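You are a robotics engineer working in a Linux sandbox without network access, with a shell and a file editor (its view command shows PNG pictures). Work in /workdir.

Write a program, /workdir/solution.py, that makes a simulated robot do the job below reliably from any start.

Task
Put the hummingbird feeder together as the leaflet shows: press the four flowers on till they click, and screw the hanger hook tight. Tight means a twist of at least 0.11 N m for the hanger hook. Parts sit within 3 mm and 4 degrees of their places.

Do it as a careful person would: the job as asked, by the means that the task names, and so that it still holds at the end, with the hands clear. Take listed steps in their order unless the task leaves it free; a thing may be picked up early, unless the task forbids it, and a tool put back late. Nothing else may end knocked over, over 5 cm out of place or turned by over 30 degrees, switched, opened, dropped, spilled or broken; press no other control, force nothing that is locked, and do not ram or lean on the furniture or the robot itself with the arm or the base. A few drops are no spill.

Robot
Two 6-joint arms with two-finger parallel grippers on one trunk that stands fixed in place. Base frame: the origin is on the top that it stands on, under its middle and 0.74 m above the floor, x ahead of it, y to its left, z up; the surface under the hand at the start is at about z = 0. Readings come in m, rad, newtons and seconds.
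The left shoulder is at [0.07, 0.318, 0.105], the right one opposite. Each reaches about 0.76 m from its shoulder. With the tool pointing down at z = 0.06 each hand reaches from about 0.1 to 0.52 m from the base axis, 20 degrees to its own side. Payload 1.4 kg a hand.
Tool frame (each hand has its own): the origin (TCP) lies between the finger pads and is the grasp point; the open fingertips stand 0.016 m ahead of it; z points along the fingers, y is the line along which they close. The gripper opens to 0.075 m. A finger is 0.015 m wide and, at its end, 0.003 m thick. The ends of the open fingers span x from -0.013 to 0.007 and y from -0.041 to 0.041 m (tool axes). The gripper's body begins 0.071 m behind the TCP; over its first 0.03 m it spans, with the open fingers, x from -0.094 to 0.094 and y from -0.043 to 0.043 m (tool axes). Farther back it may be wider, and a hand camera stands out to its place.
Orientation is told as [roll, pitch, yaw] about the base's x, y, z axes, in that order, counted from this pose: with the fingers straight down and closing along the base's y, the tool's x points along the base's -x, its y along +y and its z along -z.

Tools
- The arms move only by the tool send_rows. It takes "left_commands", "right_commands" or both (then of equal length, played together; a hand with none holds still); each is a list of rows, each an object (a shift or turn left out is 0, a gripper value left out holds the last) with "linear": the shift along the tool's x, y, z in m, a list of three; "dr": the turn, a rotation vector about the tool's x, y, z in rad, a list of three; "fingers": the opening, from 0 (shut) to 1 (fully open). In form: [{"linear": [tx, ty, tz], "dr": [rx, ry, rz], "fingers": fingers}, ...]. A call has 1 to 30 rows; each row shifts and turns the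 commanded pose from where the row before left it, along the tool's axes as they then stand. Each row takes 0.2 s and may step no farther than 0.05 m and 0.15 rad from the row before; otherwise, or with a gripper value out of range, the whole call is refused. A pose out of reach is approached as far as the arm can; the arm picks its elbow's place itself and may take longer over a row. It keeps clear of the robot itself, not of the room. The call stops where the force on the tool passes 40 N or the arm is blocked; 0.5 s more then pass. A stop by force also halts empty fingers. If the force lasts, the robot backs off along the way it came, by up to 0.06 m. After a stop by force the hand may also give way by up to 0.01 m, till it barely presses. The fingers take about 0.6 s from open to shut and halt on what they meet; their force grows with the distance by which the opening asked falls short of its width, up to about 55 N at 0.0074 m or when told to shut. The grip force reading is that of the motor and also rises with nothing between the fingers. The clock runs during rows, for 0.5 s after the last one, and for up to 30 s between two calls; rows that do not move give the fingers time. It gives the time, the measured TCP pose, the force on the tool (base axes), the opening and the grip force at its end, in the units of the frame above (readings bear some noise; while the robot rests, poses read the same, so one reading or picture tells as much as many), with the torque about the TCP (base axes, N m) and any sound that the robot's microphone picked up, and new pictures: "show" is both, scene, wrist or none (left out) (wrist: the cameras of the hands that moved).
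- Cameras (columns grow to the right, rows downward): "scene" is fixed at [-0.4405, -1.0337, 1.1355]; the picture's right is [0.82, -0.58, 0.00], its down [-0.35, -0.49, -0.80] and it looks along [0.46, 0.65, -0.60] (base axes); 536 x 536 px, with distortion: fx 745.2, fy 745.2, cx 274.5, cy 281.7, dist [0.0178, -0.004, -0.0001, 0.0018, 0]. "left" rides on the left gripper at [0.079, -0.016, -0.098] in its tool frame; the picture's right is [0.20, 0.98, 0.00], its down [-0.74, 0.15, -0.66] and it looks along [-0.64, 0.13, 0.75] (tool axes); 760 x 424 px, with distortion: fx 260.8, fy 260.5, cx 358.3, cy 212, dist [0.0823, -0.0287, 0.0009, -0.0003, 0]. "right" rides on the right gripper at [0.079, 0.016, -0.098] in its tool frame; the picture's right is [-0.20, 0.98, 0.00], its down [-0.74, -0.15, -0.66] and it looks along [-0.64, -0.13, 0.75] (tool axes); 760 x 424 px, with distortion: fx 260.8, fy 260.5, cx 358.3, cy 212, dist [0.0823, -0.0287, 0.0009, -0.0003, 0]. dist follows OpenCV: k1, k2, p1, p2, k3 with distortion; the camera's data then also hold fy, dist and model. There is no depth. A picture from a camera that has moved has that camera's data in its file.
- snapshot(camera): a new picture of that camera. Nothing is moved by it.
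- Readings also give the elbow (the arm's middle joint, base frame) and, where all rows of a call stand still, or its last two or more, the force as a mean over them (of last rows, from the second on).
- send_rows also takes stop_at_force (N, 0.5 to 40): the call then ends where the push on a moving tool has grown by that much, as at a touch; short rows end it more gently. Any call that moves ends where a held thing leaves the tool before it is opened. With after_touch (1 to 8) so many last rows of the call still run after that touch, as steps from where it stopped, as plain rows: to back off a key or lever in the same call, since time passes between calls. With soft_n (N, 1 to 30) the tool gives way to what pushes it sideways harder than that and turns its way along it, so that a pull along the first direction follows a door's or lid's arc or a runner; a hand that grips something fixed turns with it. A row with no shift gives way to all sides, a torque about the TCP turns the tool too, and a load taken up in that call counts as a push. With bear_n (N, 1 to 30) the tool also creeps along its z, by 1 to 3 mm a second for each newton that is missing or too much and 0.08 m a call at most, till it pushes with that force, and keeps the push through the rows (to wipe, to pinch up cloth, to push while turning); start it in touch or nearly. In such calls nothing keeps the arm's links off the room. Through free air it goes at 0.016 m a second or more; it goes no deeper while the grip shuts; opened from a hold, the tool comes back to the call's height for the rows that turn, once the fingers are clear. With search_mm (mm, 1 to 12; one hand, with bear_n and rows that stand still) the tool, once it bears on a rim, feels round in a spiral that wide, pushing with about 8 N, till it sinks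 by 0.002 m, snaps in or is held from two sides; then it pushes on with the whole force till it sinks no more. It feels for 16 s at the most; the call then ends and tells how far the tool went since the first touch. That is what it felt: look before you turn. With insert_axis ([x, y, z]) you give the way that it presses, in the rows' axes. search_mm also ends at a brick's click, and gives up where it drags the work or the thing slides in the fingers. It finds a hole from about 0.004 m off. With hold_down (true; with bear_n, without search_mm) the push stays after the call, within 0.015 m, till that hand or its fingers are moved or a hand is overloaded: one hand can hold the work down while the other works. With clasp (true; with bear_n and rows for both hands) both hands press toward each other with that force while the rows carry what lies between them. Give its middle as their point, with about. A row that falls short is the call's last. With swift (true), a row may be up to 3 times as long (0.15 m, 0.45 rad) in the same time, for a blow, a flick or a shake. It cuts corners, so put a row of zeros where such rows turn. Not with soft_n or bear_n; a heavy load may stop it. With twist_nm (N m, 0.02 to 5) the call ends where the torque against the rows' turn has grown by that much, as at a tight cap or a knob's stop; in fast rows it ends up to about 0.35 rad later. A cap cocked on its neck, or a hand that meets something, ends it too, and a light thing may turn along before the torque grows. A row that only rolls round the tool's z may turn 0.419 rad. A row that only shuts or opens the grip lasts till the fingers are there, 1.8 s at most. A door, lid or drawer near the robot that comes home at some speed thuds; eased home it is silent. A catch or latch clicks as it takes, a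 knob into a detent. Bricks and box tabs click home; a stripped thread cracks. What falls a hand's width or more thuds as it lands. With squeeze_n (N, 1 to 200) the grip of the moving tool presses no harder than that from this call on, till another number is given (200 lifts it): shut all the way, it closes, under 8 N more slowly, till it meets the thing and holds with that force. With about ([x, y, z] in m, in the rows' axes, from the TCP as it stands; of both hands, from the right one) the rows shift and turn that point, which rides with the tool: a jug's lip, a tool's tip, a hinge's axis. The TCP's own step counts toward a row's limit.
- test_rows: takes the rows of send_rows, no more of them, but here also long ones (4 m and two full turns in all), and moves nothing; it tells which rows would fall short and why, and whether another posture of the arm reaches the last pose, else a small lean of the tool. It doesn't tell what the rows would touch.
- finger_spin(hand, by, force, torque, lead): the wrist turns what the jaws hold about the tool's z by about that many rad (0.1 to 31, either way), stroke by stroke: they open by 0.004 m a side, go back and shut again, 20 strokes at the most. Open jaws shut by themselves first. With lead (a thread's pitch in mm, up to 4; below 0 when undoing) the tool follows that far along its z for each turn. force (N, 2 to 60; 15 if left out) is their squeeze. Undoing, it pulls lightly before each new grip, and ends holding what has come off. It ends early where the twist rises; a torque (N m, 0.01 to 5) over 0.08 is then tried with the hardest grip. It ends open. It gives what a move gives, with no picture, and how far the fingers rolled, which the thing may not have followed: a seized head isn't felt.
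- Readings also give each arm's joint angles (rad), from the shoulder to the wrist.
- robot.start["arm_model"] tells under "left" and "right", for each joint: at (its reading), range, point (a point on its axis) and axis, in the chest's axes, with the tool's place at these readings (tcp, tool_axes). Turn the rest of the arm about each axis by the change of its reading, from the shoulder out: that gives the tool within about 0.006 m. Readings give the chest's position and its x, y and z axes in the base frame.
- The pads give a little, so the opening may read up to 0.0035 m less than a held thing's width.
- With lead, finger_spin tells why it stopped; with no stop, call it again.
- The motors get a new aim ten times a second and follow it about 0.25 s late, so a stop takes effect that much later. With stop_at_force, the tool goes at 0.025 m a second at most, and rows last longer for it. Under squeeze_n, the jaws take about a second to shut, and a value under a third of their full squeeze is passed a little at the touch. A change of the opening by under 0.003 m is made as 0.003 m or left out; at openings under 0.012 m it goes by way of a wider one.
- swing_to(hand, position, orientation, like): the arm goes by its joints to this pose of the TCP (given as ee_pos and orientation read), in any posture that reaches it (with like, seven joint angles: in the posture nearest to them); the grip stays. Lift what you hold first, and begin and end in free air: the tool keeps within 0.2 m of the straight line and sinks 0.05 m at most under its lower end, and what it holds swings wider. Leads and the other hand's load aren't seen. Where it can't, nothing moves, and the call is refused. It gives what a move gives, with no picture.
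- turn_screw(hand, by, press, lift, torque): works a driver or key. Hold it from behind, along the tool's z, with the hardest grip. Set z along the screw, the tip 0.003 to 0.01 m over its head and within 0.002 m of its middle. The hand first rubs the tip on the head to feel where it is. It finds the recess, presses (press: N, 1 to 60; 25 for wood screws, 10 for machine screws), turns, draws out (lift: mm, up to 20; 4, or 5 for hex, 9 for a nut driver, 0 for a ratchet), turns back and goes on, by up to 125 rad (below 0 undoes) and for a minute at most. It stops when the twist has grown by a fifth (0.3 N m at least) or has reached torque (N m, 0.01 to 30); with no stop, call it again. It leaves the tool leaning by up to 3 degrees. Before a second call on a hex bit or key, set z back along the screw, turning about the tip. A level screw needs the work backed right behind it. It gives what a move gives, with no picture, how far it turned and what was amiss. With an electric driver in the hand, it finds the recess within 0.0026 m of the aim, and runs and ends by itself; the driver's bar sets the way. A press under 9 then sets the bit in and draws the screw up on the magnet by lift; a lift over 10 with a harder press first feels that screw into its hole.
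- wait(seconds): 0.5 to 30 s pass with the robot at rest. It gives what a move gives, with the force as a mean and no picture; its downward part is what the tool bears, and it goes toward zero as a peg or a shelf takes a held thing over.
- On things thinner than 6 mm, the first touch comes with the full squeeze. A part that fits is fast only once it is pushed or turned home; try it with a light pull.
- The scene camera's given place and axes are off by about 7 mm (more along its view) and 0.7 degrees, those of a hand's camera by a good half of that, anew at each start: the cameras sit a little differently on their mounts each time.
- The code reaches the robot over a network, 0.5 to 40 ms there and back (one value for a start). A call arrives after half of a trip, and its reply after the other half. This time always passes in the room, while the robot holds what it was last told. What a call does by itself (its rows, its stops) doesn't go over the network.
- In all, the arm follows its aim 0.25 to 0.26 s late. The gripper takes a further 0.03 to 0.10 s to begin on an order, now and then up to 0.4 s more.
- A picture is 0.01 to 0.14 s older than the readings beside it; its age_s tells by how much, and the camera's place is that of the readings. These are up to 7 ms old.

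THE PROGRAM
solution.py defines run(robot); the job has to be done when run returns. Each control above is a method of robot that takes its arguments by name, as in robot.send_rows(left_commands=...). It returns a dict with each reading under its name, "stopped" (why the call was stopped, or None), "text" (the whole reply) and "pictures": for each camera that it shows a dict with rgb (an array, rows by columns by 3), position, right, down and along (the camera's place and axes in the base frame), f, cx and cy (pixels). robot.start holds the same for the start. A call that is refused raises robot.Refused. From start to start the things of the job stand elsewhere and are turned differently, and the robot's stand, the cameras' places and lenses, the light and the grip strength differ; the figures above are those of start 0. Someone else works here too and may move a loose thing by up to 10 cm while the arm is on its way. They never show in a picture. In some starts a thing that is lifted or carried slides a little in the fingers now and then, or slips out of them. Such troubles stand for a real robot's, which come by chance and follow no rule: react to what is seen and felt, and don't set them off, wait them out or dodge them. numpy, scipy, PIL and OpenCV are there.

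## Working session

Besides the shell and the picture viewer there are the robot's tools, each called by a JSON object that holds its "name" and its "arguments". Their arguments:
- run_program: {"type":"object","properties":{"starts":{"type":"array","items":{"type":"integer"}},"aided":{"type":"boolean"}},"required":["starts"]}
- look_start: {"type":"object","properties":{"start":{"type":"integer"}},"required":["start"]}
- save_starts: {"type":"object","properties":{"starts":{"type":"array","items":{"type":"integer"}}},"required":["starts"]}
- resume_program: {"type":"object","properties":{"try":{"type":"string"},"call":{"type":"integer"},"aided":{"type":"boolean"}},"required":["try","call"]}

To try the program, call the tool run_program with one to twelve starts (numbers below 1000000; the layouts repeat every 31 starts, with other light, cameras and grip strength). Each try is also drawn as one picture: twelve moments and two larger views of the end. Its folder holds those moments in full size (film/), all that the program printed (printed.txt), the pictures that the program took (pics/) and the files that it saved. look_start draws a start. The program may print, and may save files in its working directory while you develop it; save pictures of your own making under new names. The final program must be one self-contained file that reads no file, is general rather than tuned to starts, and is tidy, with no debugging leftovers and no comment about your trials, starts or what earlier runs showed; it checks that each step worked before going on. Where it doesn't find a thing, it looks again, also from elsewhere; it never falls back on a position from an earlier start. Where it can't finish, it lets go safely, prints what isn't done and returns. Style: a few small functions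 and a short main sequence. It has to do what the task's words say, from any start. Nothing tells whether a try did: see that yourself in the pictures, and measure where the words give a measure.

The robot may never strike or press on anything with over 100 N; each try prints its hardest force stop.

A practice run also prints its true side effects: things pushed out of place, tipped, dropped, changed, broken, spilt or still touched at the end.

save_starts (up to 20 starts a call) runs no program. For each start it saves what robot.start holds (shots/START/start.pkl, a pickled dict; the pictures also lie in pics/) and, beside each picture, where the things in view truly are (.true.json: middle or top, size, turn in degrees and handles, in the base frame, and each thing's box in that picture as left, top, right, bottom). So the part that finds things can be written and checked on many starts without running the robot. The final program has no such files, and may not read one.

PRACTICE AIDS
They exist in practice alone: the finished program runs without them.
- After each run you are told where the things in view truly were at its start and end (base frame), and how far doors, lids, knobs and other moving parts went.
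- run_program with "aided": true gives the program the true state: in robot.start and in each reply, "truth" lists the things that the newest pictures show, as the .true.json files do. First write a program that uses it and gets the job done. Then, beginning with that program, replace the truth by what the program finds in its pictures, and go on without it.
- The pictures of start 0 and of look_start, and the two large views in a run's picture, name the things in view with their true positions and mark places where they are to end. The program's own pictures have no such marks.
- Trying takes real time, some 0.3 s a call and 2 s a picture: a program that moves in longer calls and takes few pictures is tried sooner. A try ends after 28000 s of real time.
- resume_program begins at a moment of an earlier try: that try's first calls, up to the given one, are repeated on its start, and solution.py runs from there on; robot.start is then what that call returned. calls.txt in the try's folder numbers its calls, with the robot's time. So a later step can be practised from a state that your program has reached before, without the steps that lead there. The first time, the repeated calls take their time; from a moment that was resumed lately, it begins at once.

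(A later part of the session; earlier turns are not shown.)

```bash
cd /workdir && cat src/a_geo.py src/b_shape.py src/c_view.py
```

```text
from dataclasses import dataclass
from functools import cached_property, lru_cache

import cv2
import numpy as np
from scipy.linalg import block_diag
from scipy.spatial.transform import Rotation

norm, inv, rad = np.linalg.norm, np.linalg.inv, np.radians
UP = np.array([0., 0., 1.])
DOWN = np.diag([-1., 1., -1.])


# ---------------------------------------------------------------- poses (4 x 4 matrices)

def rot(vector):
    return cv2.Rodrigues(np.array(vector, float))[0]


def rotvec(matrix):
    return Rotation.from_matrix(matrix).as_rotvec()


def pose(place=(0, 0, 0), axes=np.eye(3)):
    result = np.eye(4)
    result[:3, :3], result[:3, 3] = axes, place
    return result


def moved(start, step):
    """The pose shifted by step[:3] and turned about its own origin by step[3:]."""
    return pose(start[:3, 3] + step[:3], rot(step[3:]) @ start[:3, :3])


def gap(start, end):
    """The step that takes one pose to the other."""
    return np.r_[end[:3, 3] - start[:3, 3], rotvec(end[:3, :3] @ start[:3, :3].T)]


def raised(start, height):
    return pose(height * UP) @ start


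def spun(angle):
    return pose(axes=rot(angle * UP))


def apply(frame, points):
    return points @ frame[:3, :3].T + frame[:3, 3]


def heading(angle):
    return np.array([np.cos(angle), np.sin(angle), 0])


def bearing(vector):
    return np.arctan2(vector[1], vector[0])


def wrap(angle, period=2 * np.pi):
    return (angle + period / 2) % period - period / 2


# ---------------------------------------------------------------- shapes (given in mm, as convex pieces)

def lathe(*profile, at=(0, 0), corners=32):
    turns = np.arange(corners) * 2 * np.pi / corners
    return np.concatenate([np.c_[at[0] + r * np.cos(turns), at[1] + r * np.sin(turns), np.full(corners, z)]
                           for r, z in profile]) / 1000


def band(inner, outer, low, high):
    cuts = lathe((inner, low), (outer, low), (inner, high), (outer, high), corners=64).reshape(4, -1, 3)
    return [np.r_[cuts[:, k - 1], cuts[:, k]] for k in range(64)]


def box(xs, ys, zs):
    return np.array([[x, y, z] for x in xs for y in ys for z in zs]) / 1000


def around(piece, count):
    return [piece @ rot(2 * np.pi * k / count * UP).T for k in range(count)]


def wire(radius, path):
    ball = lathe((.7 * radius, -.7 * radius), (radius, 0), (.7 * radius, .7 * radius), corners=8)
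    return [np.r_[ball + a, ball + b] for a, b in zip(path, path[1:])]


def lifted(pieces, height):
    return [piece + height * UP for piece in pieces]


def jaws(opening):
    """Both fingers, from cuts along the tool's z: front edge, outer face, back edge, inner face."""
    cuts = [np.array([[front, 0, z], [front, outer, z], [back, inner, z]]) / 1000 + [0, opening / 2, 0]
            for z, front, outer, back, inner in FINGER]
    return [np.r_[a, b] * [1, side, 1] for a, b in zip(cuts, cuts[1:]) for side in (1, -1)]


def hand(opening):
    """Points all over the hand: fingers, palm, camera and wrist."""
    blocks = [box(np.linspace(-94, 7, 6), np.linspace(-75, 75, 7), (-71, -95)),
              box((50, 80, 105), (-38, 0, 38), (-85, -115)), box((-85, -44, 0), (-40, 0, 40), (-130, -180))]
    return np.concatenate(jaws(opening) + blocks)


@dataclass(eq=False)
class Shape:
    name: str
    layers: list            # (colour, pieces); each layer hides those after it
    holes: list = ()        # rims of dark holes
    turns: tuple = (0,)     # turns about its axis, in degrees, from which a fit is started
    radius: float = 0
    vague: float = .003     # the share by which its size may seem to differ
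    sign: tuple = ()        # to search by: colour, its contrast, inner and outer radius, heights
    grip: tuple = ()        # height of the fingertips, width, and gap of the open fingers
    seat: tuple = ()        # its height on the feeder, and the height at which it may first touch

    @property
    def pieces(self):
        return [piece for _, pieces in self.layers for piece in pieces]


FINGER = [(16, 6.4, 2.5, -5.4, .1), (12, 6.3, 3.5, -9, 0), (2, 6.3, 5.2, -18.1, .15), (-11, 6.5, 7.4, -29.8, .9),
          (-25, 6.6, 13, -42.5, 1.7), (-40, 6.6, 19.3, -56.1, 2.7), (-71, 6.6, 32, -84, 4.6)]
PALM = box((7, -90), (-80, 80), (-45, -90))
LEDGE, RIM, BRIM, FLAT, HUB, PEG, TIP = .018, .04, .0353, .0109, .0285, .0182, .096
BANDS = band(93, 98, 0, 10.5) + band(68.2, 72, 0, 10.3)
LID = [lathe((72, 0), (72, 8.7), (69.5, 10.9), corners=64), lathe((16, 10), (16, 27.5), (15, 28.5))]
LID += around(lathe((5, 10), (5, 18.2), at=(47.6, 0), corners=12), 4)
PORTS = around(lathe((1.75, 18.2), at=(47.6, 0), corners=12), 4)
THREAD = lathe((2.8, 85), (2.8, 95), (2, 96))
LOOP = [(.0133 * np.cos(a), 0, .1018 + .0133 * np.sin(a)) for a in np.linspace(-.8, 3.73, 10)]

DISH = Shape('nectar dish', [('yellow', [lathe((4.7, 2.3), (4.7, 88.7)), THREAD]),
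                             ('pale', [lathe((62, 0), (67, 15), corners=64),
                                       lathe((72.5, 14.4), (72.5, 18), corners=64),
                                       lathe((67.3, 18), (67.3, 40), corners=64)])],
             radius=.0725, sign=('yellow', .2, 0, .005, (.02, .045, .07)), grip=(.065, .0095, .04))
RING = Shape('perch ring', [('red', BANDS + around(box((70, 94), (-3, 3), (2.4, 8.3)), 8))], turns=range(0, 45, 9),
             radius=.098, sign=('red', .33, .068, .098, (.006,)), grip=(.002, .0045, .021), seat=(LEDGE, RIM))
COVER = Shape('feeder cover', [('red', LID)], [lathe((5.7, 28.5), corners=12)] + PORTS, turns=range(0, 90, 10),
              radius=.072, sign=('red', .33, 0, .072, (.008,)), grip=(.0135, .0325, .052), seat=(BRIM, TIP))
FLOWER = Shape('feeder flower', [('yellow', [lathe((8.9, 0), (8.9, 12))]
                                  + around(lathe((6.6, 14.8), (6.6, 15.8), at=(9.5, 0)), 5))],
               [lathe((1.7, 11.5), corners=12)], turns=range(0, 72, 18),
               radius=.015, vague=.05, sign=('yellow', .33, 0, .015, (.012,)), grip=(.004, .028, .05),
               seat=(BRIM + FLAT, BRIM + PEG))
MOAT = Shape('ant moat', [('green', [lathe((24.6, 0), (25.5, 23), corners=48), lathe((9.5, 20), (9.5, 25.5))])],
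             [lathe((5.7, 25.5), corners=12)],
             radius=.0255, vague=.015, sign=('green', .33, 0, .026, (.013,)), grip=(.007, .05, .075), seat=(BRIM + HUB, TIP))
HOOK = Shape('hanger hook', [('yellow', [lathe((7.8, 0), (7.8, 15)), lathe((12.4, 12.2), (12.4, 26.3))]
                              + wire(1.75, [(0, 0, .025), (0, 0, .0845)] + LOOP))], turns=range(0, 360, 30),
             radius=.07, sign=('yellow', .2, 0, .013, (.014,)), grip=(.003, .003, .024), seat=(TIP - .006, TIP))


def assembly(fitted):
    """The feeder's shape with these parts on the dish; fitted holds each one's shape and pose on it."""
    def placed(kind):
        return [apply(seat, piece) for shape, seat in fitted if shape is kind for piece in shape.pieces]

    covered = bool(placed(COVER))
    floor = max([2.3] + [1000 * piece[:, 2].max() for piece in placed(COVER) + placed(MOAT)])
    flowers = [seat[:2, 3] for shape, seat in fitted if shape is FLOWER]
    ports = [port for port in PORTS if covered and all(norm(port[0, :2] - at) > .02 for at in flowers)]
    layers = [('yellow', [lathe((4.7, floor), (4.7, 88.7)), THREAD]), ('green', placed(MOAT)),
              ('yellow', placed(FLOWER)), ('red', placed(COVER) + placed(RING))]
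    return Shape('feeder', [layer for layer in layers if layer[1]], lifted(ports, BRIM), radius=RING.radius,
                 turns=range(0, 360, 10), sign=('red', .3, 0 if covered else .068, .098, (.028,)), grip=DISH.grip)


# ---------------------------------------------------------------- pictures

SWELL = .5      # pixels by which blur may move an outline


@dataclass
class Fit:
    frame: np.ndarray           # the pose in the camera's frame
    share: float                # how much of the outline lies on edges
    information: np.ndarray     # what the picture alone tells of the pose
    pull: np.ndarray            # how hard it pulls the pose away from the guess


def sample(image, pixels):
    """Values at pixel places given as rows x columns x 2; NaN outside the picture."""
    return cv2.remap(image, pixels.astype(np.float32), None, cv2.INTER_LINEAR,
                     borderMode=cv2.BORDER_CONSTANT, borderValue=(np.nan,) * 4)


def grown(mask, pixels):
    return cv2.dilate(mask, np.ones((2 * pixels + 1,) * 2, np.uint8))


class Picture:
    """A hand camera's picture, to which shapes can be fitted."""

    def __init__(self, data):
        self.data, self.lens = data, data['dist']
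        self.focus, self.centre = np.array([data['f'], data['fy']]), np.array([data['cx'], data['cy']])

    @property
    @lru_cache(2)
    def maps(self):
        """The smoothed picture, and how much each pixel has of each part's colour."""
        rgb = cv2.GaussianBlur(self.data['rgb'].astype(np.float32), (0, 0), .7)
        log = np.log(cv2.GaussianBlur(rgb, (0, 0), .7) + 12)
        red, blue = log[..., 0] - log[..., 1], log[..., 2] - log[..., 1]
        return dict(rgb=rgb, red=np.minimum(red + .8 * blue, .45), green=np.minimum(-2 * red, .2),
                    yellow=np.minimum(-blue, .8), pale=np.minimum(2 * (blue - red), 0), dark=-log[..., 0])

    def project(self, points):
        """Pixels of points given in the camera's frame."""
        flat = points[..., :2] / np.maximum(points[..., 2:], 1e-3)
        x, y = flat[..., 0], flat[..., 1]
        r2 = np.minimum(x * x + y * y, 3)
        k1, k2, p1, p2 = self.lens[:4]
        skew = np.stack([2 * p1 * x * y + p2 * (r2 + 2 * x * x), p1 * (r2 + 2 * y * y) + 2 * p2 * x * y], -1)
        return (flat * (1 + k1 * r2 + k2 * r2 * r2)[..., None] + skew) * self.focus + self.centre

    def paint(self, pieces, frame):
        """The mask of convex pieces that stand at a pose in the camera's frame, and their edges."""
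        mask, edges, first = np.zeros(self.data['rgb'].shape[:2], np.uint8), [np.zeros((0, 2), int)], 0
        points = apply(frame, np.concatenate(pieces))
        pixels = self.project(points).astype(np.float32)
        for piece in pieces:
            ahead = first + np.flatnonzero(points[first:first + len(piece), 2] > .01)
            first += len(piece)
            if len(ahead) > 2:
                hull = ahead[cv2.convexHull(pixels[ahead], returnPoints=False)[:, 0]]
                cv2.fillConvexPoly(mask, np.round(pixels[hull] * 16).astype(np.int32), 1, 8, 4)
                edges.append(np.array([hull, hull[np.arange(1 - len(hull), 1)]]).T)
        return mask.astype(np.float32), np.concatenate(edges), pixels

    def outline(self, pieces, frame, hidden):
        """Points along the visible outline of the pieces, their pixels and outward normals, and the mask."""
        mask, edges, pixels = self.paint(pieces, frame)
        along = pixels[edges[:, 1]] - pixels[edges[:, 0]]
        length = np.clip(norm(along, axis=1), 1e-6, 500)
        ends = np.r_[0, np.cumsum(length)]
        at = np.arange(1, ends[-1], 2 + ends[-1] / 5000)
        k = np.searchsorted(ends, at) - 1
        share = ((at - ends[k]) / length[k])[:, None]
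        corners = np.concatenate(pieces)
        points = corners[edges[k, 0]] * (1 - share) + corners[edges[k, 1]] * share
        pixels, normals = self.project(apply(frame, points)), along[k, ::-1] * [1, -1] / length[k, None]
        if not len(k):
            return points, pixels, normals, mask
        outside = sample(mask + hidden, pixels[:, None] + np.array([[1.7], [3]]) * normals[:, None])
        seen = (outside < .5).all(1) & (sample(hidden, pixels[:, None])[:, 0] < .5)
        self.dev = edges[k][seen], share[seen]  # DEV
        return points[seen], pixels[seen], normals[seen], mask

    def edges(self, colour, pixels, normals, reach):
        """How far along each normal the colour ends; NaN where it does not end within reach."""
        steps = np.arange(-reach - 1.5, reach + 1.6, .5)
        lines = pixels[:, None] + steps[:, None] * normals[:, None]
        beside = normals[:, None, ::-1] * [1, -1]
        level = sum(sample(self.maps[colour], lines + side * beside) for side in (-1, 0, 1)) / 3
        fall = np.maximum(np.nan_to_num(level[:, :-4] - level[:, 4:]), 0)
        found = fall.max(1) > .06
        fall = np.sqrt(fall) * np.exp(-(steps[2:-2] / max(reach, 4)) ** 2 / 3)
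        if reach <= 2:
            rgb = np.nan_to_num(sum(sample(self.maps['rgb'], lines + side * beside) for side in (-1, 0, 1)))
            level = (rgb * (rgb[:, :1] - rgb[:, -1:])).sum(2)
            fall = fall * (level[:, :-4] - level[:, 4:])
        k = fall[:, 1:-1].argmax(1) + 1
        before, peak, after = (fall[np.arange(len(k)), k + i] for i in (-1, 0, 1))
        fine = np.clip((before - after) / np.minimum(before - 2 * peak + after, -1e-9), -2, 2) / 4
        return np.where(found, steps[2:-2][k] + fine, np.nan)

    def spot(self, rim, reach):
        """The shift in pixels that brings a hole's rim onto a dark spot; NaN if there is none."""
        steps = np.linspace(-reach, reach, 21)
        shifts = np.stack(np.meshgrid(steps, steps), -1).reshape(-1, 1, 2)
        spokes = rim - rim.mean(0)
        margin = spokes * (.2 + 1 / norm(spokes, axis=1, keepdims=True))
        inner, outer = (sample(self.maps['dark'], rim + shifts + side * margin) for side in (-1, 1))
        score = np.nan_to_num((inner - outer).mean(1) + (inner.min(1) - outer.max(1)))
        return shifts[score.argmax(), 0] if score.max() > .15 else np.full(2, np.nan)

    def match(self, shape, frame, hidden, reach):
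        """How far the picture's features lie from a shape's, and how a step of its pose moves them.

        The slope's last two columns are for blur, which swells the outline, and for an error in size.
        """
        rows = [np.zeros((0, 9))]
        for hole in shape.holes:
            rim = self.project(apply(frame, hole))
            if (sample(hidden, rim[None]) < .5).all() and np.ptp(rim, axis=0).max() > 3:
                found = np.c_[[hole.mean(0)] * 2, np.eye(2), self.spot(rim, reach), [rim.mean(0)] * 2, [0, 0]]
                rows.append(np.tile(found, (8, 1)))
        for colour, pieces in shape.layers:
            points, pixels, normals, mask = self.outline(pieces, frame, hidden)
            hidden = hidden + grown(mask, 2)
            if len(points):
                off = self.edges(colour, pixels, normals, reach)
                rows.append(np.c_[points, normals, off, pixels, np.ones(len(off))])
        rows = np.concatenate(rows)
        self.dev_rows = rows  # DEV
        arms = rows[:, :3] @ frame[:3, :3].T
        nudged = self.project((arms + frame[:3, 3])[:, None] + 1e-5 * np.eye(3))
        slope = ((nudged - rows[:, None, 6:8]) * rows[:, None, 3:5]).sum(2) / 1e-5
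        return rows[:, 5], np.c_[slope, np.cross(arms, slope), rows[:, 8], (arms * slope).sum(1)]

    def fit(self, shape, guess, doubt, hidden, reaches, start=None):
        """Fit a shape's pose in the camera's frame; doubt is the covariance of the guess."""
        frame = guess if start is None else start
        prior = block_diag(inv(doubt), SWELL ** -2, shape.vague ** -2)
        for reach in reaches:
            off, slope = self.match(shape, frame, hidden, reach)
            total, found = len(off), np.isfinite(off)
            if found.sum() < 12:
                return Fit(guess, 0, np.zeros((6, 6)), np.zeros(6))
            off, slope, step, drift = off[found], slope[found], np.zeros(8), np.r_[gap(guess, frame), 0, 0]
            for scale in reach * np.array([1, .6, .4, .3, .25, .25]):
                weight = 1 / (1 + ((off - slope @ step) / scale) ** 2) / (scale ** 2 * (2 + total / 40))
                told = slope.T @ (weight[:, None] * slope)
                step = np.linalg.solve(told + prior, slope.T @ (weight * off) - prior @ drift)
            frame = moved(frame, step[:6])
        self.dev_swell = step[6]  # DEV
        share = (np.abs(off - slope @ step) < 1).sum() / max(total, 25)
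        told = told[:6, :6] - told[:6, 6:] @ inv((told + prior)[6:, 6:]) @ told[6:, :6]
        return Fit(frame, share, told, inv(doubt) @ gap(guess, frame))
```

```bash
cd /workdir && cat src/d_arm.py src/e_scene.py
```

```text
# ---------------------------------------------------------------- the arms

JOINTS = [0, 1, 3, 4, 5, 6]                                     # the third listed joint is fixed
PLAY = np.array([.006, .021, .017, .024, .019, .015])           # how far friction holds a joint back
STIFFNESS = np.array([80, 80, 80, 10, 10, 10])                  # N m for each rad
BACKLASH = np.array([.004, .0013, .001, .0022, .0022, .003])    # between a motor and its link
SAG = np.array([0, .035, .02, .035, .025, 0])                   # rad for each metre of lever
ERRORS = np.repeat([.035, .002, .006, .0015, .004], [6, 3, 3, 3, 3])   # spread: joints, base, flange
MOUNTS = dict(left=pose((.0787, -.0162, -.0974), rot((-.5995, -.488, 1.3035))),
              right=pose((.0787, .0162, -.0974), rot((-.5149, -.6325, 1.6897))))
REST = np.array([0, -.3, 1.75, 1.45, 1.57, 0])


class Trouble(Exception):
    """A step did not work out as it should have."""


class Arm:
    """One arm, steered by its joint angles, with a model of how its tool differs from the readings."""

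    def __init__(self, robot, hand):
        self.robot, self.hand, self.side = robot, hand, 1 if hand == 'left' else -1
        model, chest = robot.start['arm_model'][hand], np.array(robot.start['chest position'])
        self.zero, self.limits, axes, points = (
            np.array(model[key])[JOINTS] for key in ('at', 'range', 'axis', 'point'))
        self.axes, self.points = axes / norm(axes, axis=1, keepdims=True), points + chest
        self.twists = np.zeros((6, 4, 4))
        self.twists[:, :3, :3] = np.cross(np.eye(3), self.axes[:, None])
        self.twists[:, :3, 3] = np.cross(self.points, self.axes)
        self.end = pose(model['tcp'] + chest, rot(rotvec(np.transpose(model['tool_axes']))))
        self.base = self.points[0] * [1, 1, 0]
        self.errors, self.mount, self.held, self.aim = np.zeros(len(ERRORS)), MOUNTS[hand], None, None
        self.camera, self.barred = Picture(robot.start['pictures'][hand]), np.full((1, 6), 9.)
        self.read(robot.start)

    def chain(self, joints):
        """The tool's pose as the motors tell it, and its Jacobian; for one posture or many."""
        angles = (joints - self.zero)[..., None, None]
        frames = np.eye(4) + np.sin(angles) * self.twists + (1 - np.cos(angles)) * (self.twists @ self.twists)
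        for k in range(1, 6):
            frames[..., k, :, :] = frames[..., k - 1, :, :] @ frames[..., k, :, :]
        tool = frames[..., 5, :, :] @ self.end
        axes, points = ((frames[..., :3, :3] @ x[..., None])[..., 0] for x in (self.axes, self.points))
        shifts = np.cross(axes, tool[..., None, :3, 3] - points - frames[..., :3, 3])
        return tool, np.concatenate([shifts, axes], -1).swapaxes(-1, -2)

    def model(self, joints, lead=0, change=0):
        """The tool's true pose, with the aim ahead of the joints by lead, and its Jacobian."""
        slope, errors = self.chain(joints)[1], self.errors + change
        bent = joints + errors[:6] - SAG * slope[..., 2, :] - BACKLASH * np.clip(lead / .008, -1, 1)
        return moved(np.eye(4), errors[6:12]) @ self.chain(bent)[0] @ moved(np.eye(4), errors[12:]), slope

    @staticmethod
    def invert(forward, goal, joints, count=6):
        """The joint angles for a pose, or for its place alone by the first three; NaN if there are none."""
        for _ in range(20):
            frame, slope = forward(joints)
            turn = np.cross(frame[..., :3, :3], goal[..., :3, :3], axis=-2).sum(-1) / 2
            miss = np.concatenate([goal[..., :3, 3] - frame[..., :3, 3], turn], -1)[..., :count, None]
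            if abs(miss).max() < 2e-5:
                break
            slope = slope[..., :count, :] * (np.arange(6) < count)
            across = slope.swapaxes(-1, -2)
            step = np.linalg.solve(across @ slope + 1e-6 * np.eye(6), across @ miss)[..., 0]
            joints = joints + step / np.maximum(1, 2 * abs(step).max(-1, keepdims=True))
        error = abs(frame - goal)[..., 0 if count == 6 else 3:].max((-1, -2))
        return np.where(error[..., None] < 1e-3, joints, np.nan)

    def reach(self, goals):
        """The joint angles that bring the tool to these poses; NaN where it is out of reach."""
        way = goals[..., :3, 3] - self.base
        guess = np.zeros(way.shape[:-1] + (6,)) + [0, .4, 1.4, 1.2, np.pi / 2, 0]
        guess[..., 0] = -self.side * np.arctan2(way[..., 1], way[..., 0])
        joints = self.invert(self.model, goals, guess)
        free = (self.margin(joints) > .04) & (norm(joints[..., None, :] - self.barred, axis=-1).min(-1) > .3)
        return np.where(free[..., None], joints, np.nan)

    def margin(self, joints):
        return (np.ptp(self.limits, axis=1) / 2 - abs(joints - self.limits.mean(1))).min(-1)

    @property
    def tool(self):
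        return self.model(self.joints, self.aim - self.joints)[0]

    def read(self, reply):
        self.reply, self.opening = reply, reply[self.hand + '_grip_width']
        axes = Rotation.from_euler('xyz', reply[self.hand + '_orientation']).as_matrix() @ DOWN
        joints = np.array(reply[self.hand + '_joint angles'])[JOINTS]
        finer = self.invert(self.chain, pose(reply[self.hand + '_ee_pos'], axes), joints)
        self.joints = finer if abs(finer - joints).max() < .02 else joints
        if self.aim is None:
            self.aim = self.joints

    def relax(self):
        """Put the aim where the joints are, so that it is known again."""
        self.aim = self.joints
        self.read(self.robot.swing_to(hand=self.hand, position=self.reply[self.hand + '_ee_pos'],
                                      orientation=self.reply[self.hand + '_orientation']))

    def rows(self, postures):
        frames = self.chain(np.array(postures))[0]
        steps = [gap(np.eye(4), inv(a) @ b) for a, b in zip(frames, frames[1:])]
        return [dict(linear=step[:3].tolist(), dr=step[3:].tolist()) for step in steps]

    def allows(self, joints):
        """Whether the arm can take a posture without meeting the robot."""
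        rows = self.rows(np.linspace(self.aim, joints, 8))
        if '7 (row' in self.robot.test_rows(**{self.hand + '_commands': rows})['text']:
            print('   barred', joints.round(2))  # DEV
            self.barred = np.r_[self.barred, [joints]]
            return False
        return True

    def send(self, aims, opening=None, rest=1):
        """Lead the joints through these aims; returns all that the robot told on the way."""
        rows, told = [], ''
        for aim in np.clip(aims, self.limits[:, 0] + .002, self.limits[:, 1] - .002):
            for count in range(2, 200):
                steps = self.rows(np.linspace(self.aim, aim, count))
                if all(norm(step['linear']) < .049 and norm(step['dr']) < .149 for step in steps):
                    break
            rows, self.aim = rows + steps, aim
        if opening is not None:
            rows[0]['fingers'] = min(1., opening / .075)
        rows += [{}] * rest
        for first in range(0, len(rows), 30):
            self.read(self.robot.send_rows(**{self.hand + '_commands': rows[first:first + 30]}))
            told += self.reply['text']
            if self.reply['stopped'] or 'out of reach' in self.reply['text']:
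                reason = self.reply['stopped'] or 'out of reach'
                print([line for line in self.reply['text'].split('\n') if 'out of' in line])  # DEV
                self.relax()
                raise Trouble(f'the {self.hand} arm was stopped: {reason}')
        return told

    def follow(self, path, pace=1., **options):
        """Ease the joints along a path, with the aim so far ahead as friction holds them back."""
        path = np.array([self.joints, *path])
        if np.isnan(path).any():
            raise Trouble(f'the {self.hand} arm cannot reach that far')
        steps = np.diff(path, axis=0)
        motion = (self.chain(path[1:])[1] @ steps[..., None])[..., 0]
        effort = np.max([norm(motion[:, :3], axis=1) / .04, norm(motion[:, 3:], axis=1) / .13,
                         abs(steps).max(1) / .13], 0)
        marks = np.r_[0, np.cumsum(effort + 1e-6)]
        shares = (1 - np.cos(np.linspace(0, np.pi, int(1.5 * marks[-1] / pace) + 3))) / 2
        path = np.transpose([np.interp(shares * marks[-1], marks, angles) for angles in path.T])
        lead, aims = self.aim - self.joints, []
        for last, joints in zip(path, path[1:]):
            lead = np.clip(lead + 12 * (joints - last), -PLAY, PLAY)
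            aims.append(joints + lead)
        return self.send(aims, **options)

    def line(self, goal):
        """The joints' path for a straight way of the tool to a pose."""
        start, path, lead = self.tool, [self.joints], self.aim - self.joints
        way = gap(start, goal)
        count = int(max(norm(way[:3]) / .02, norm(way[3:]) / .1)) + 1
        for share in np.arange(1, count + 1) / count:
            path.append(self.invert(lambda at: self.model(at, lead), moved(start, share * way), path[-1]))
            if np.isnan(path[-1]).any():
                break
            lead = np.clip(lead + 12 * (path[-1] - path[-2]), -PLAY, PLAY)
        return path[1:]

    def move(self, goal, pace=.6, **options):
        return self.follow(self.line(goal), pace, **options)

    def travel(self, joints, height, **options):
        """Go to a posture by a way that keeps the tool this high, and near the arm's base if it is long."""
        def climb(posture):
            way = self.model(posture)[0][:3, 3] - self.base
            radius, top = np.hypot(*way[:2]), max(way[2], height)
            return [np.r_[radius, bearing(way), way[2], posture],
                    np.r_[radius - .3 * (top - way[2]) * (radius > .4), bearing(way), top, posture],
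                    np.r_[np.clip(radius, .2, .34), bearing(way), top, posture]]

        corners = climb(self.joints) + climb(joints)[::-1]
        if abs(corners[0][1] - corners[-1][1]) < .45:
            del corners[2:4]
        stops = np.concatenate([np.linspace(a, b, 7)[1:] for a, b in zip(corners, corners[1:])])
        goals = np.array([pose(self.base + r * heading(angle) + z * UP) for r, angle, z in stops[:, :3]])
        path = stops[:, 3:]
        for _ in range(4):
            wrist = np.clip(stops[:, 4:7].sum(1) - path[:, 1:3].sum(1), -1.45, 1.45)
            path = self.invert(self.model, goals, np.c_[path[:, :3], wrist, path[:, 4:]], 3)
        self.follow([*path[self.margin(path) > .02], joints], **options)

    def strain(self, joints, force):
        """The aim with which the tool presses straight down by this force at a posture."""
        torque = -force * self.chain(joints)[1][2]
        return joints + torque / STIFFNESS + .7 * PLAY * np.clip(torque / STIFFNESS / PLAY, -1, 1)

    def grip(self, opening):
        self.read(self.robot.send_rows(**{self.hand + '_commands': [dict(fingers=min(1., opening / .075))]}))

    def screen(self, load=()):
        """The mask of what the hand and the pieces of its load hide from its camera."""
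        pieces = jaws(self.opening) + [PALM] + [apply(self.held, piece) for piece in load]
        return grown(self.camera.paint(pieces, inv(self.mount))[0], 3)

    def picture(self):
        """A picture from the hand's camera, taken once the arm stands still."""
        for _ in range(4):
            before = self.joints
            self.read(self.robot.wait(seconds=.5))
            if abs(self.joints - before).max() < .0015:
                break
        return self.robot.snapshot(camera=self.hand)['pictures'][self.hand]


# ---------------------------------------------------------------- finding things

CELL = .004
GRID = np.stack(np.meshgrid(np.arange(-.2, .9, CELL), np.arange(-.9, .9, CELL), [0], indexing='ij'), -1)[:, :, 0]


def spread(frame, shifts, turns):
    """The covariance of a pose that may be shifted along and turned about a frame's axes."""
    axes = np.kron(np.eye(2), frame[:3, :3])
    return axes @ np.diag(np.r_[shifts, turns] ** 2) @ axes.T


def on_table(shape, shift, height):
    """The covariance of the pose of a part that lies on the table."""
    if shape is HOOK:
        return spread(np.eye(4), (shift, shift, height + .003), [.1] * 3)
    return spread(np.eye(4), (shift, shift, height), [3 * height] * 3)


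def on_grid(plan, points):
    return sample(plan, (points - GRID[0, 0])[..., 1::-1] / CELL)


def distance(mask):
    """How far each cell of a mask lies from the nearest cell outside it."""
    return CELL * cv2.distanceTransform(np.uint8(mask), cv2.DIST_L2, 5)


def annulus_mean(plan, inner, outer):
    """Each cell's mean over a ring round it; NaN where less than half of that ring is seen."""
    steps = np.arange(-int(outer / CELL), int(outer / CELL) + 1) * CELL
    radius = np.hypot(steps, steps[:, None])
    kernel = np.float32((radius >= inner) & (radius <= outer))
    total, seen = (cv2.filter2D(np.float32(x), -1, kernel / kernel.sum(), borderType=cv2.BORDER_CONSTANT)
                   for x in (np.nan_to_num(plan), np.isfinite(plan)))
    return total / np.where(seen > .55, seen, np.nan)


def lying(plan, nut):
    """The hook's pose, from the place of its nut and the way in which the plan shows a thin line."""
    def ridge(angle):
        line = nut[:3, 3] + np.arange(.016, .064, CELL)[:, None] * heading(angle)
        middle, left, right = on_grid(plan, line + np.array([0, -.008, .008])[:, None, None] * heading(angle + rad(90)))
        return np.clip(np.nan_to_num(middle - np.maximum(left, right)), -.1, .1).mean()

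    angle = max(rad(np.arange(0, 360, 3)), key=ridge)
    axes = np.c_[heading(angle + rad(90)), UP, heading(angle)]
    return pose(nut[:3, 3] + .013 * UP - .016 * heading(angle), axes) if ridge(angle) > .02 else None


class Sighting:
    """A shape's pose as one picture showed it; it moves along as the arm's errors are learnt."""

    def __init__(self, view, fit, quality):
        self.arm, self.joints, self.lead = view.arm, view.joints, view.lead
        self.frame, self.share, self.quality, self.range = fit.frame, fit.share, quality, norm(fit.frame[:3, 3])
        axes, doubt = np.kron(np.eye(2), view.eye[:3, :3]), inv(fit.information + 30 * np.eye(6))
        self.doubt, self.rest = axes @ doubt @ axes.T, axes @ doubt @ fit.pull

    def pose(self, change=0):
        return self.arm.model(self.joints, self.lead, change)[0] @ self.arm.mount @ self.frame

    @cached_property
    def slope(self):
        now = self.pose()
        return np.transpose([gap(now, self.pose(change)) for change in 1e-4 * np.eye(len(ERRORS))]) / 1e-4


class View(Picture):
    """A picture together with the posture of the arm that took it."""

    def __init__(self, arm, data=None):
        super().__init__(data or arm.picture())
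        self.arm, self.opening, self.hidden = arm, arm.opening, arm.screen()
        self.joints, self.lead = arm.joints, arm.aim - arm.joints

    @property
    def eye(self):
        return self.arm.model(self.joints, self.lead)[0] @ self.arm.mount

    def plan(self, image, height):
        """An image as seen from above on a level plane; NaN where it is hidden or seen too flatly."""
        eye, pixels = self.eye, np.full(GRID.shape[:2] + (2,), -9.)
        near = norm(GRID[..., :2] - eye[:2, 3], axis=2) < 2.2 * (eye[2, 3] - height)
        points = apply(inv(eye), GRID[near] + height * UP)
        pixels[near] = np.where(points[:, 2:] > .02, self.project(points), -9)
        return sample(np.where(self.hidden, np.nan, image), pixels)

    def search(self, shape, height=.003):
        """Sightings of all that looks like this shape lying on the table."""
        colour, contrast, inner, outer, levels = shape.sign
        plans = [self.plan(self.maps[colour], level) for level in levels]
        score = np.nan_to_num(np.min([annulus_mean(plan, inner, outer)
                                      - annulus_mean(plan, outer + .006, 1.2 * outer + .015) for plan in plans], 0))
        peaks = (score > .25 * contrast) & (score == grown(score, int(max(outer, .015) / CELL)))
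        guesses = [pose(GRID[x, y]) for x, y in np.argwhere(peaks)[np.argsort(-score[peaks])[:12]]]
        if shape is HOOK:
            guesses = [lying(plans[0], guess) for guess in guesses]
        return [self.locate(shape, guess, on_table(shape, .012, height)) for guess in guesses if guess is not None]

    def locate(self, shape, guess, doubt, turns=None):
        """The best fit of a shape near a pose; doubt is that pose's covariance, its own turn aside."""
        eye = self.eye
        frame, axes = inv(eye) @ guess, np.kron(np.eye(2), eye[:3, :3])
        reach = np.clip(1.3 * self.focus[0] * doubt.diagonal()[:3].max() ** .5 / norm(frame[:3, 3]), 5, 30)
        doubt = axes.T @ doubt @ axes + spread(frame, (0, 0, 0), (0, 0, .3))
        fit = self.fit(shape, frame, doubt, self.hidden, np.geomspace(reach, 4, int(reach / 5) + 2))
        if fit.share > .25:
            spins = [spun(rad(angle)) for angle in turns or shape.turns]
            fits = [self.fit(shape, frame @ spin, doubt, self.hidden, (5, 3), fit.frame @ spin) for spin in spins]
            best = np.argmax([fit.share for fit in fits])
            fit = self.fit(shape, frame @ spins[best], doubt, self.hidden, (3, 2, 2), fits[best].frame)
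        return Sighting(self, fit, fit.share * np.clip(self.contrast(shape, fit.frame), 0, 1))

    def contrast(self, shape, frame):
        """How far a shape's colour stands out from what is round it; 1 is as far as it should."""
        colour, usual = shape.sign[:2]
        mask = self.paint(dict(shape.layers)[colour], frame)[0]
        inside, outside = (self.maps[colour][part > self.hidden] for part in (mask, grown(mask, 6) - grown(mask, 2)))
        return (np.percentile(inside, 35) - np.median(outside)) / usual if min(len(inside), len(outside)) > 15 else 0


def find_mount(views):
    """Where the camera sits on the hand, from the open fingers in the mean of some pictures."""
    picture = Picture({**views[0].data, 'rgb': np.mean([view.data['rgb'] for view in views], 0)})
    frame, lever = inv(MOUNTS[views[0].arm.hand]), np.eye(6)
    lever[:3, 3:] = np.cross(np.eye(3), frame[:3, 3]).T
    doubt = lever @ spread(np.eye(4), (.003, .003, .006), [.005] * 3) @ lever.T
    fingers = Shape('fingers', [('dark', jaws(views[0].opening))])
    fits = [picture.fit(fingers, frame, doubt, picture.paint([PALM], frame)[0],
                        (16, 12, 8, 5, 3, 2, 2), raised(frame, depth)) for depth in (-.007, 0, .007)]
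    return inv(max(fits, key=lambda fit: fit.share).frame)


def calibrate(arms, tracks):
    """Fit the arms' errors so that the sightings in each track agree and stand level on the table."""
    count = len(ERRORS)
    prior = np.r_[np.tile(ERRORS, len(arms)), np.ones(2 * len(tracks))] ** -2
    for _ in range(2):
        misses, slopes = [], []
        for k, track in enumerate(tracks):
            poses = [sighting.pose() for sighting in track]
            middle = np.mean(poses, 0)[:3, 3] * [1, 1, 0]
            for sighting, found in zip(track, poses):
                slope, first = np.zeros((5, len(prior))), count * arms.index(sighting.arm)
                slope[:, first:first + count] = sighting.slope[:5]
                slope[[0, 1], count * len(arms) + 2 * k + np.arange(2)] = -1
                noise = np.diag(np.repeat([.0003 + .003 * sighting.range, .004], [3, 2]) ** 2)
                white = inv(np.linalg.cholesky(sighting.doubt[:5, :5] + noise))
                miss = np.r_[found[:3, 3] - middle, np.cross(UP, found[:3, 2])[:2]]
                misses.append(white @ (miss + sighting.rest[:5]))
                slopes.append(white @ slope)
        if not misses:
            return
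        misses, slopes = np.array(misses), np.array(slopes)
        drift, weight = np.r_[np.ravel([arm.errors for arm in arms]), np.zeros(2 * len(tracks))], np.ones(len(misses))
        for scale in (30, 15, 8, 5, 3, 3, 3, 3):
            weighted = (slopes * weight[:, None, None]).reshape(-1, len(prior)).T
            step = -np.linalg.solve(weighted @ slopes.reshape(-1, len(prior)) + np.diag(prior),
                                    weighted @ misses.ravel() + prior * drift)
            weight = 1 / (1 + ((misses + slopes @ step) ** 2).sum(1) / scale ** 2)
        for arm, change in zip(arms, step[:count * len(arms)].reshape(-1, count)):
            arm.errors = arm.errors + change
    return norm(misses + slopes @ step, axis=1)  # DEV


def group(sightings, within):
    """Sightings gathered by place, the best supported group first."""
    groups = []
    for sighting in sorted(sightings, key=lambda sighting: -sighting.quality / (sighting.range + 1)):
        place = sighting.pose()[:2, 3]
        near = [track for middle, track in groups if norm(middle - place) < within]
        if near:
            near[0].append(sighting)
        else:
            groups.append((place, [sighting]))
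    return sorted((track for _, track in groups), key=support, reverse=True)


def support(track):
    return sum(sighting.quality ** 4 for sighting in track)


def find_clutter(views, taken):
    """Likely heights of all that is not plain table top; taken marks where the parts lie."""
    rough = []
    for view in views:
        red, green, blue = np.log(np.moveaxis(view.maps['rgb'], -1, 0) + 8)
        plans = [view.plan(image, 0) for image in (green, 3 * (red - green), 3 * (blue - green))]
        rough.append(norm([plan - annulus_mean(plan, 0, .016) for plan in plans], axis=0))
    rough = np.ma.median(np.ma.masked_invalid(rough), 0).filled(.3)
    rough = cv2.GaussianBlur(np.minimum(rough, .3), (0, 0), 1)
    taken = distance(~taken) < .022
    plain = taken | (rough < np.median(rough[~taken & (distance(~taken) < .03)]) + .05)
    labels = cv2.connectedComponents(np.uint8(distance(plain) > .02))[1]
    free = plain & (distance(~np.isin(labels, labels[taken & (labels > 0)])) < .03)
    return np.minimum(.02 * ~free + 1.5 * distance(~free), .28).astype(np.float32)
```

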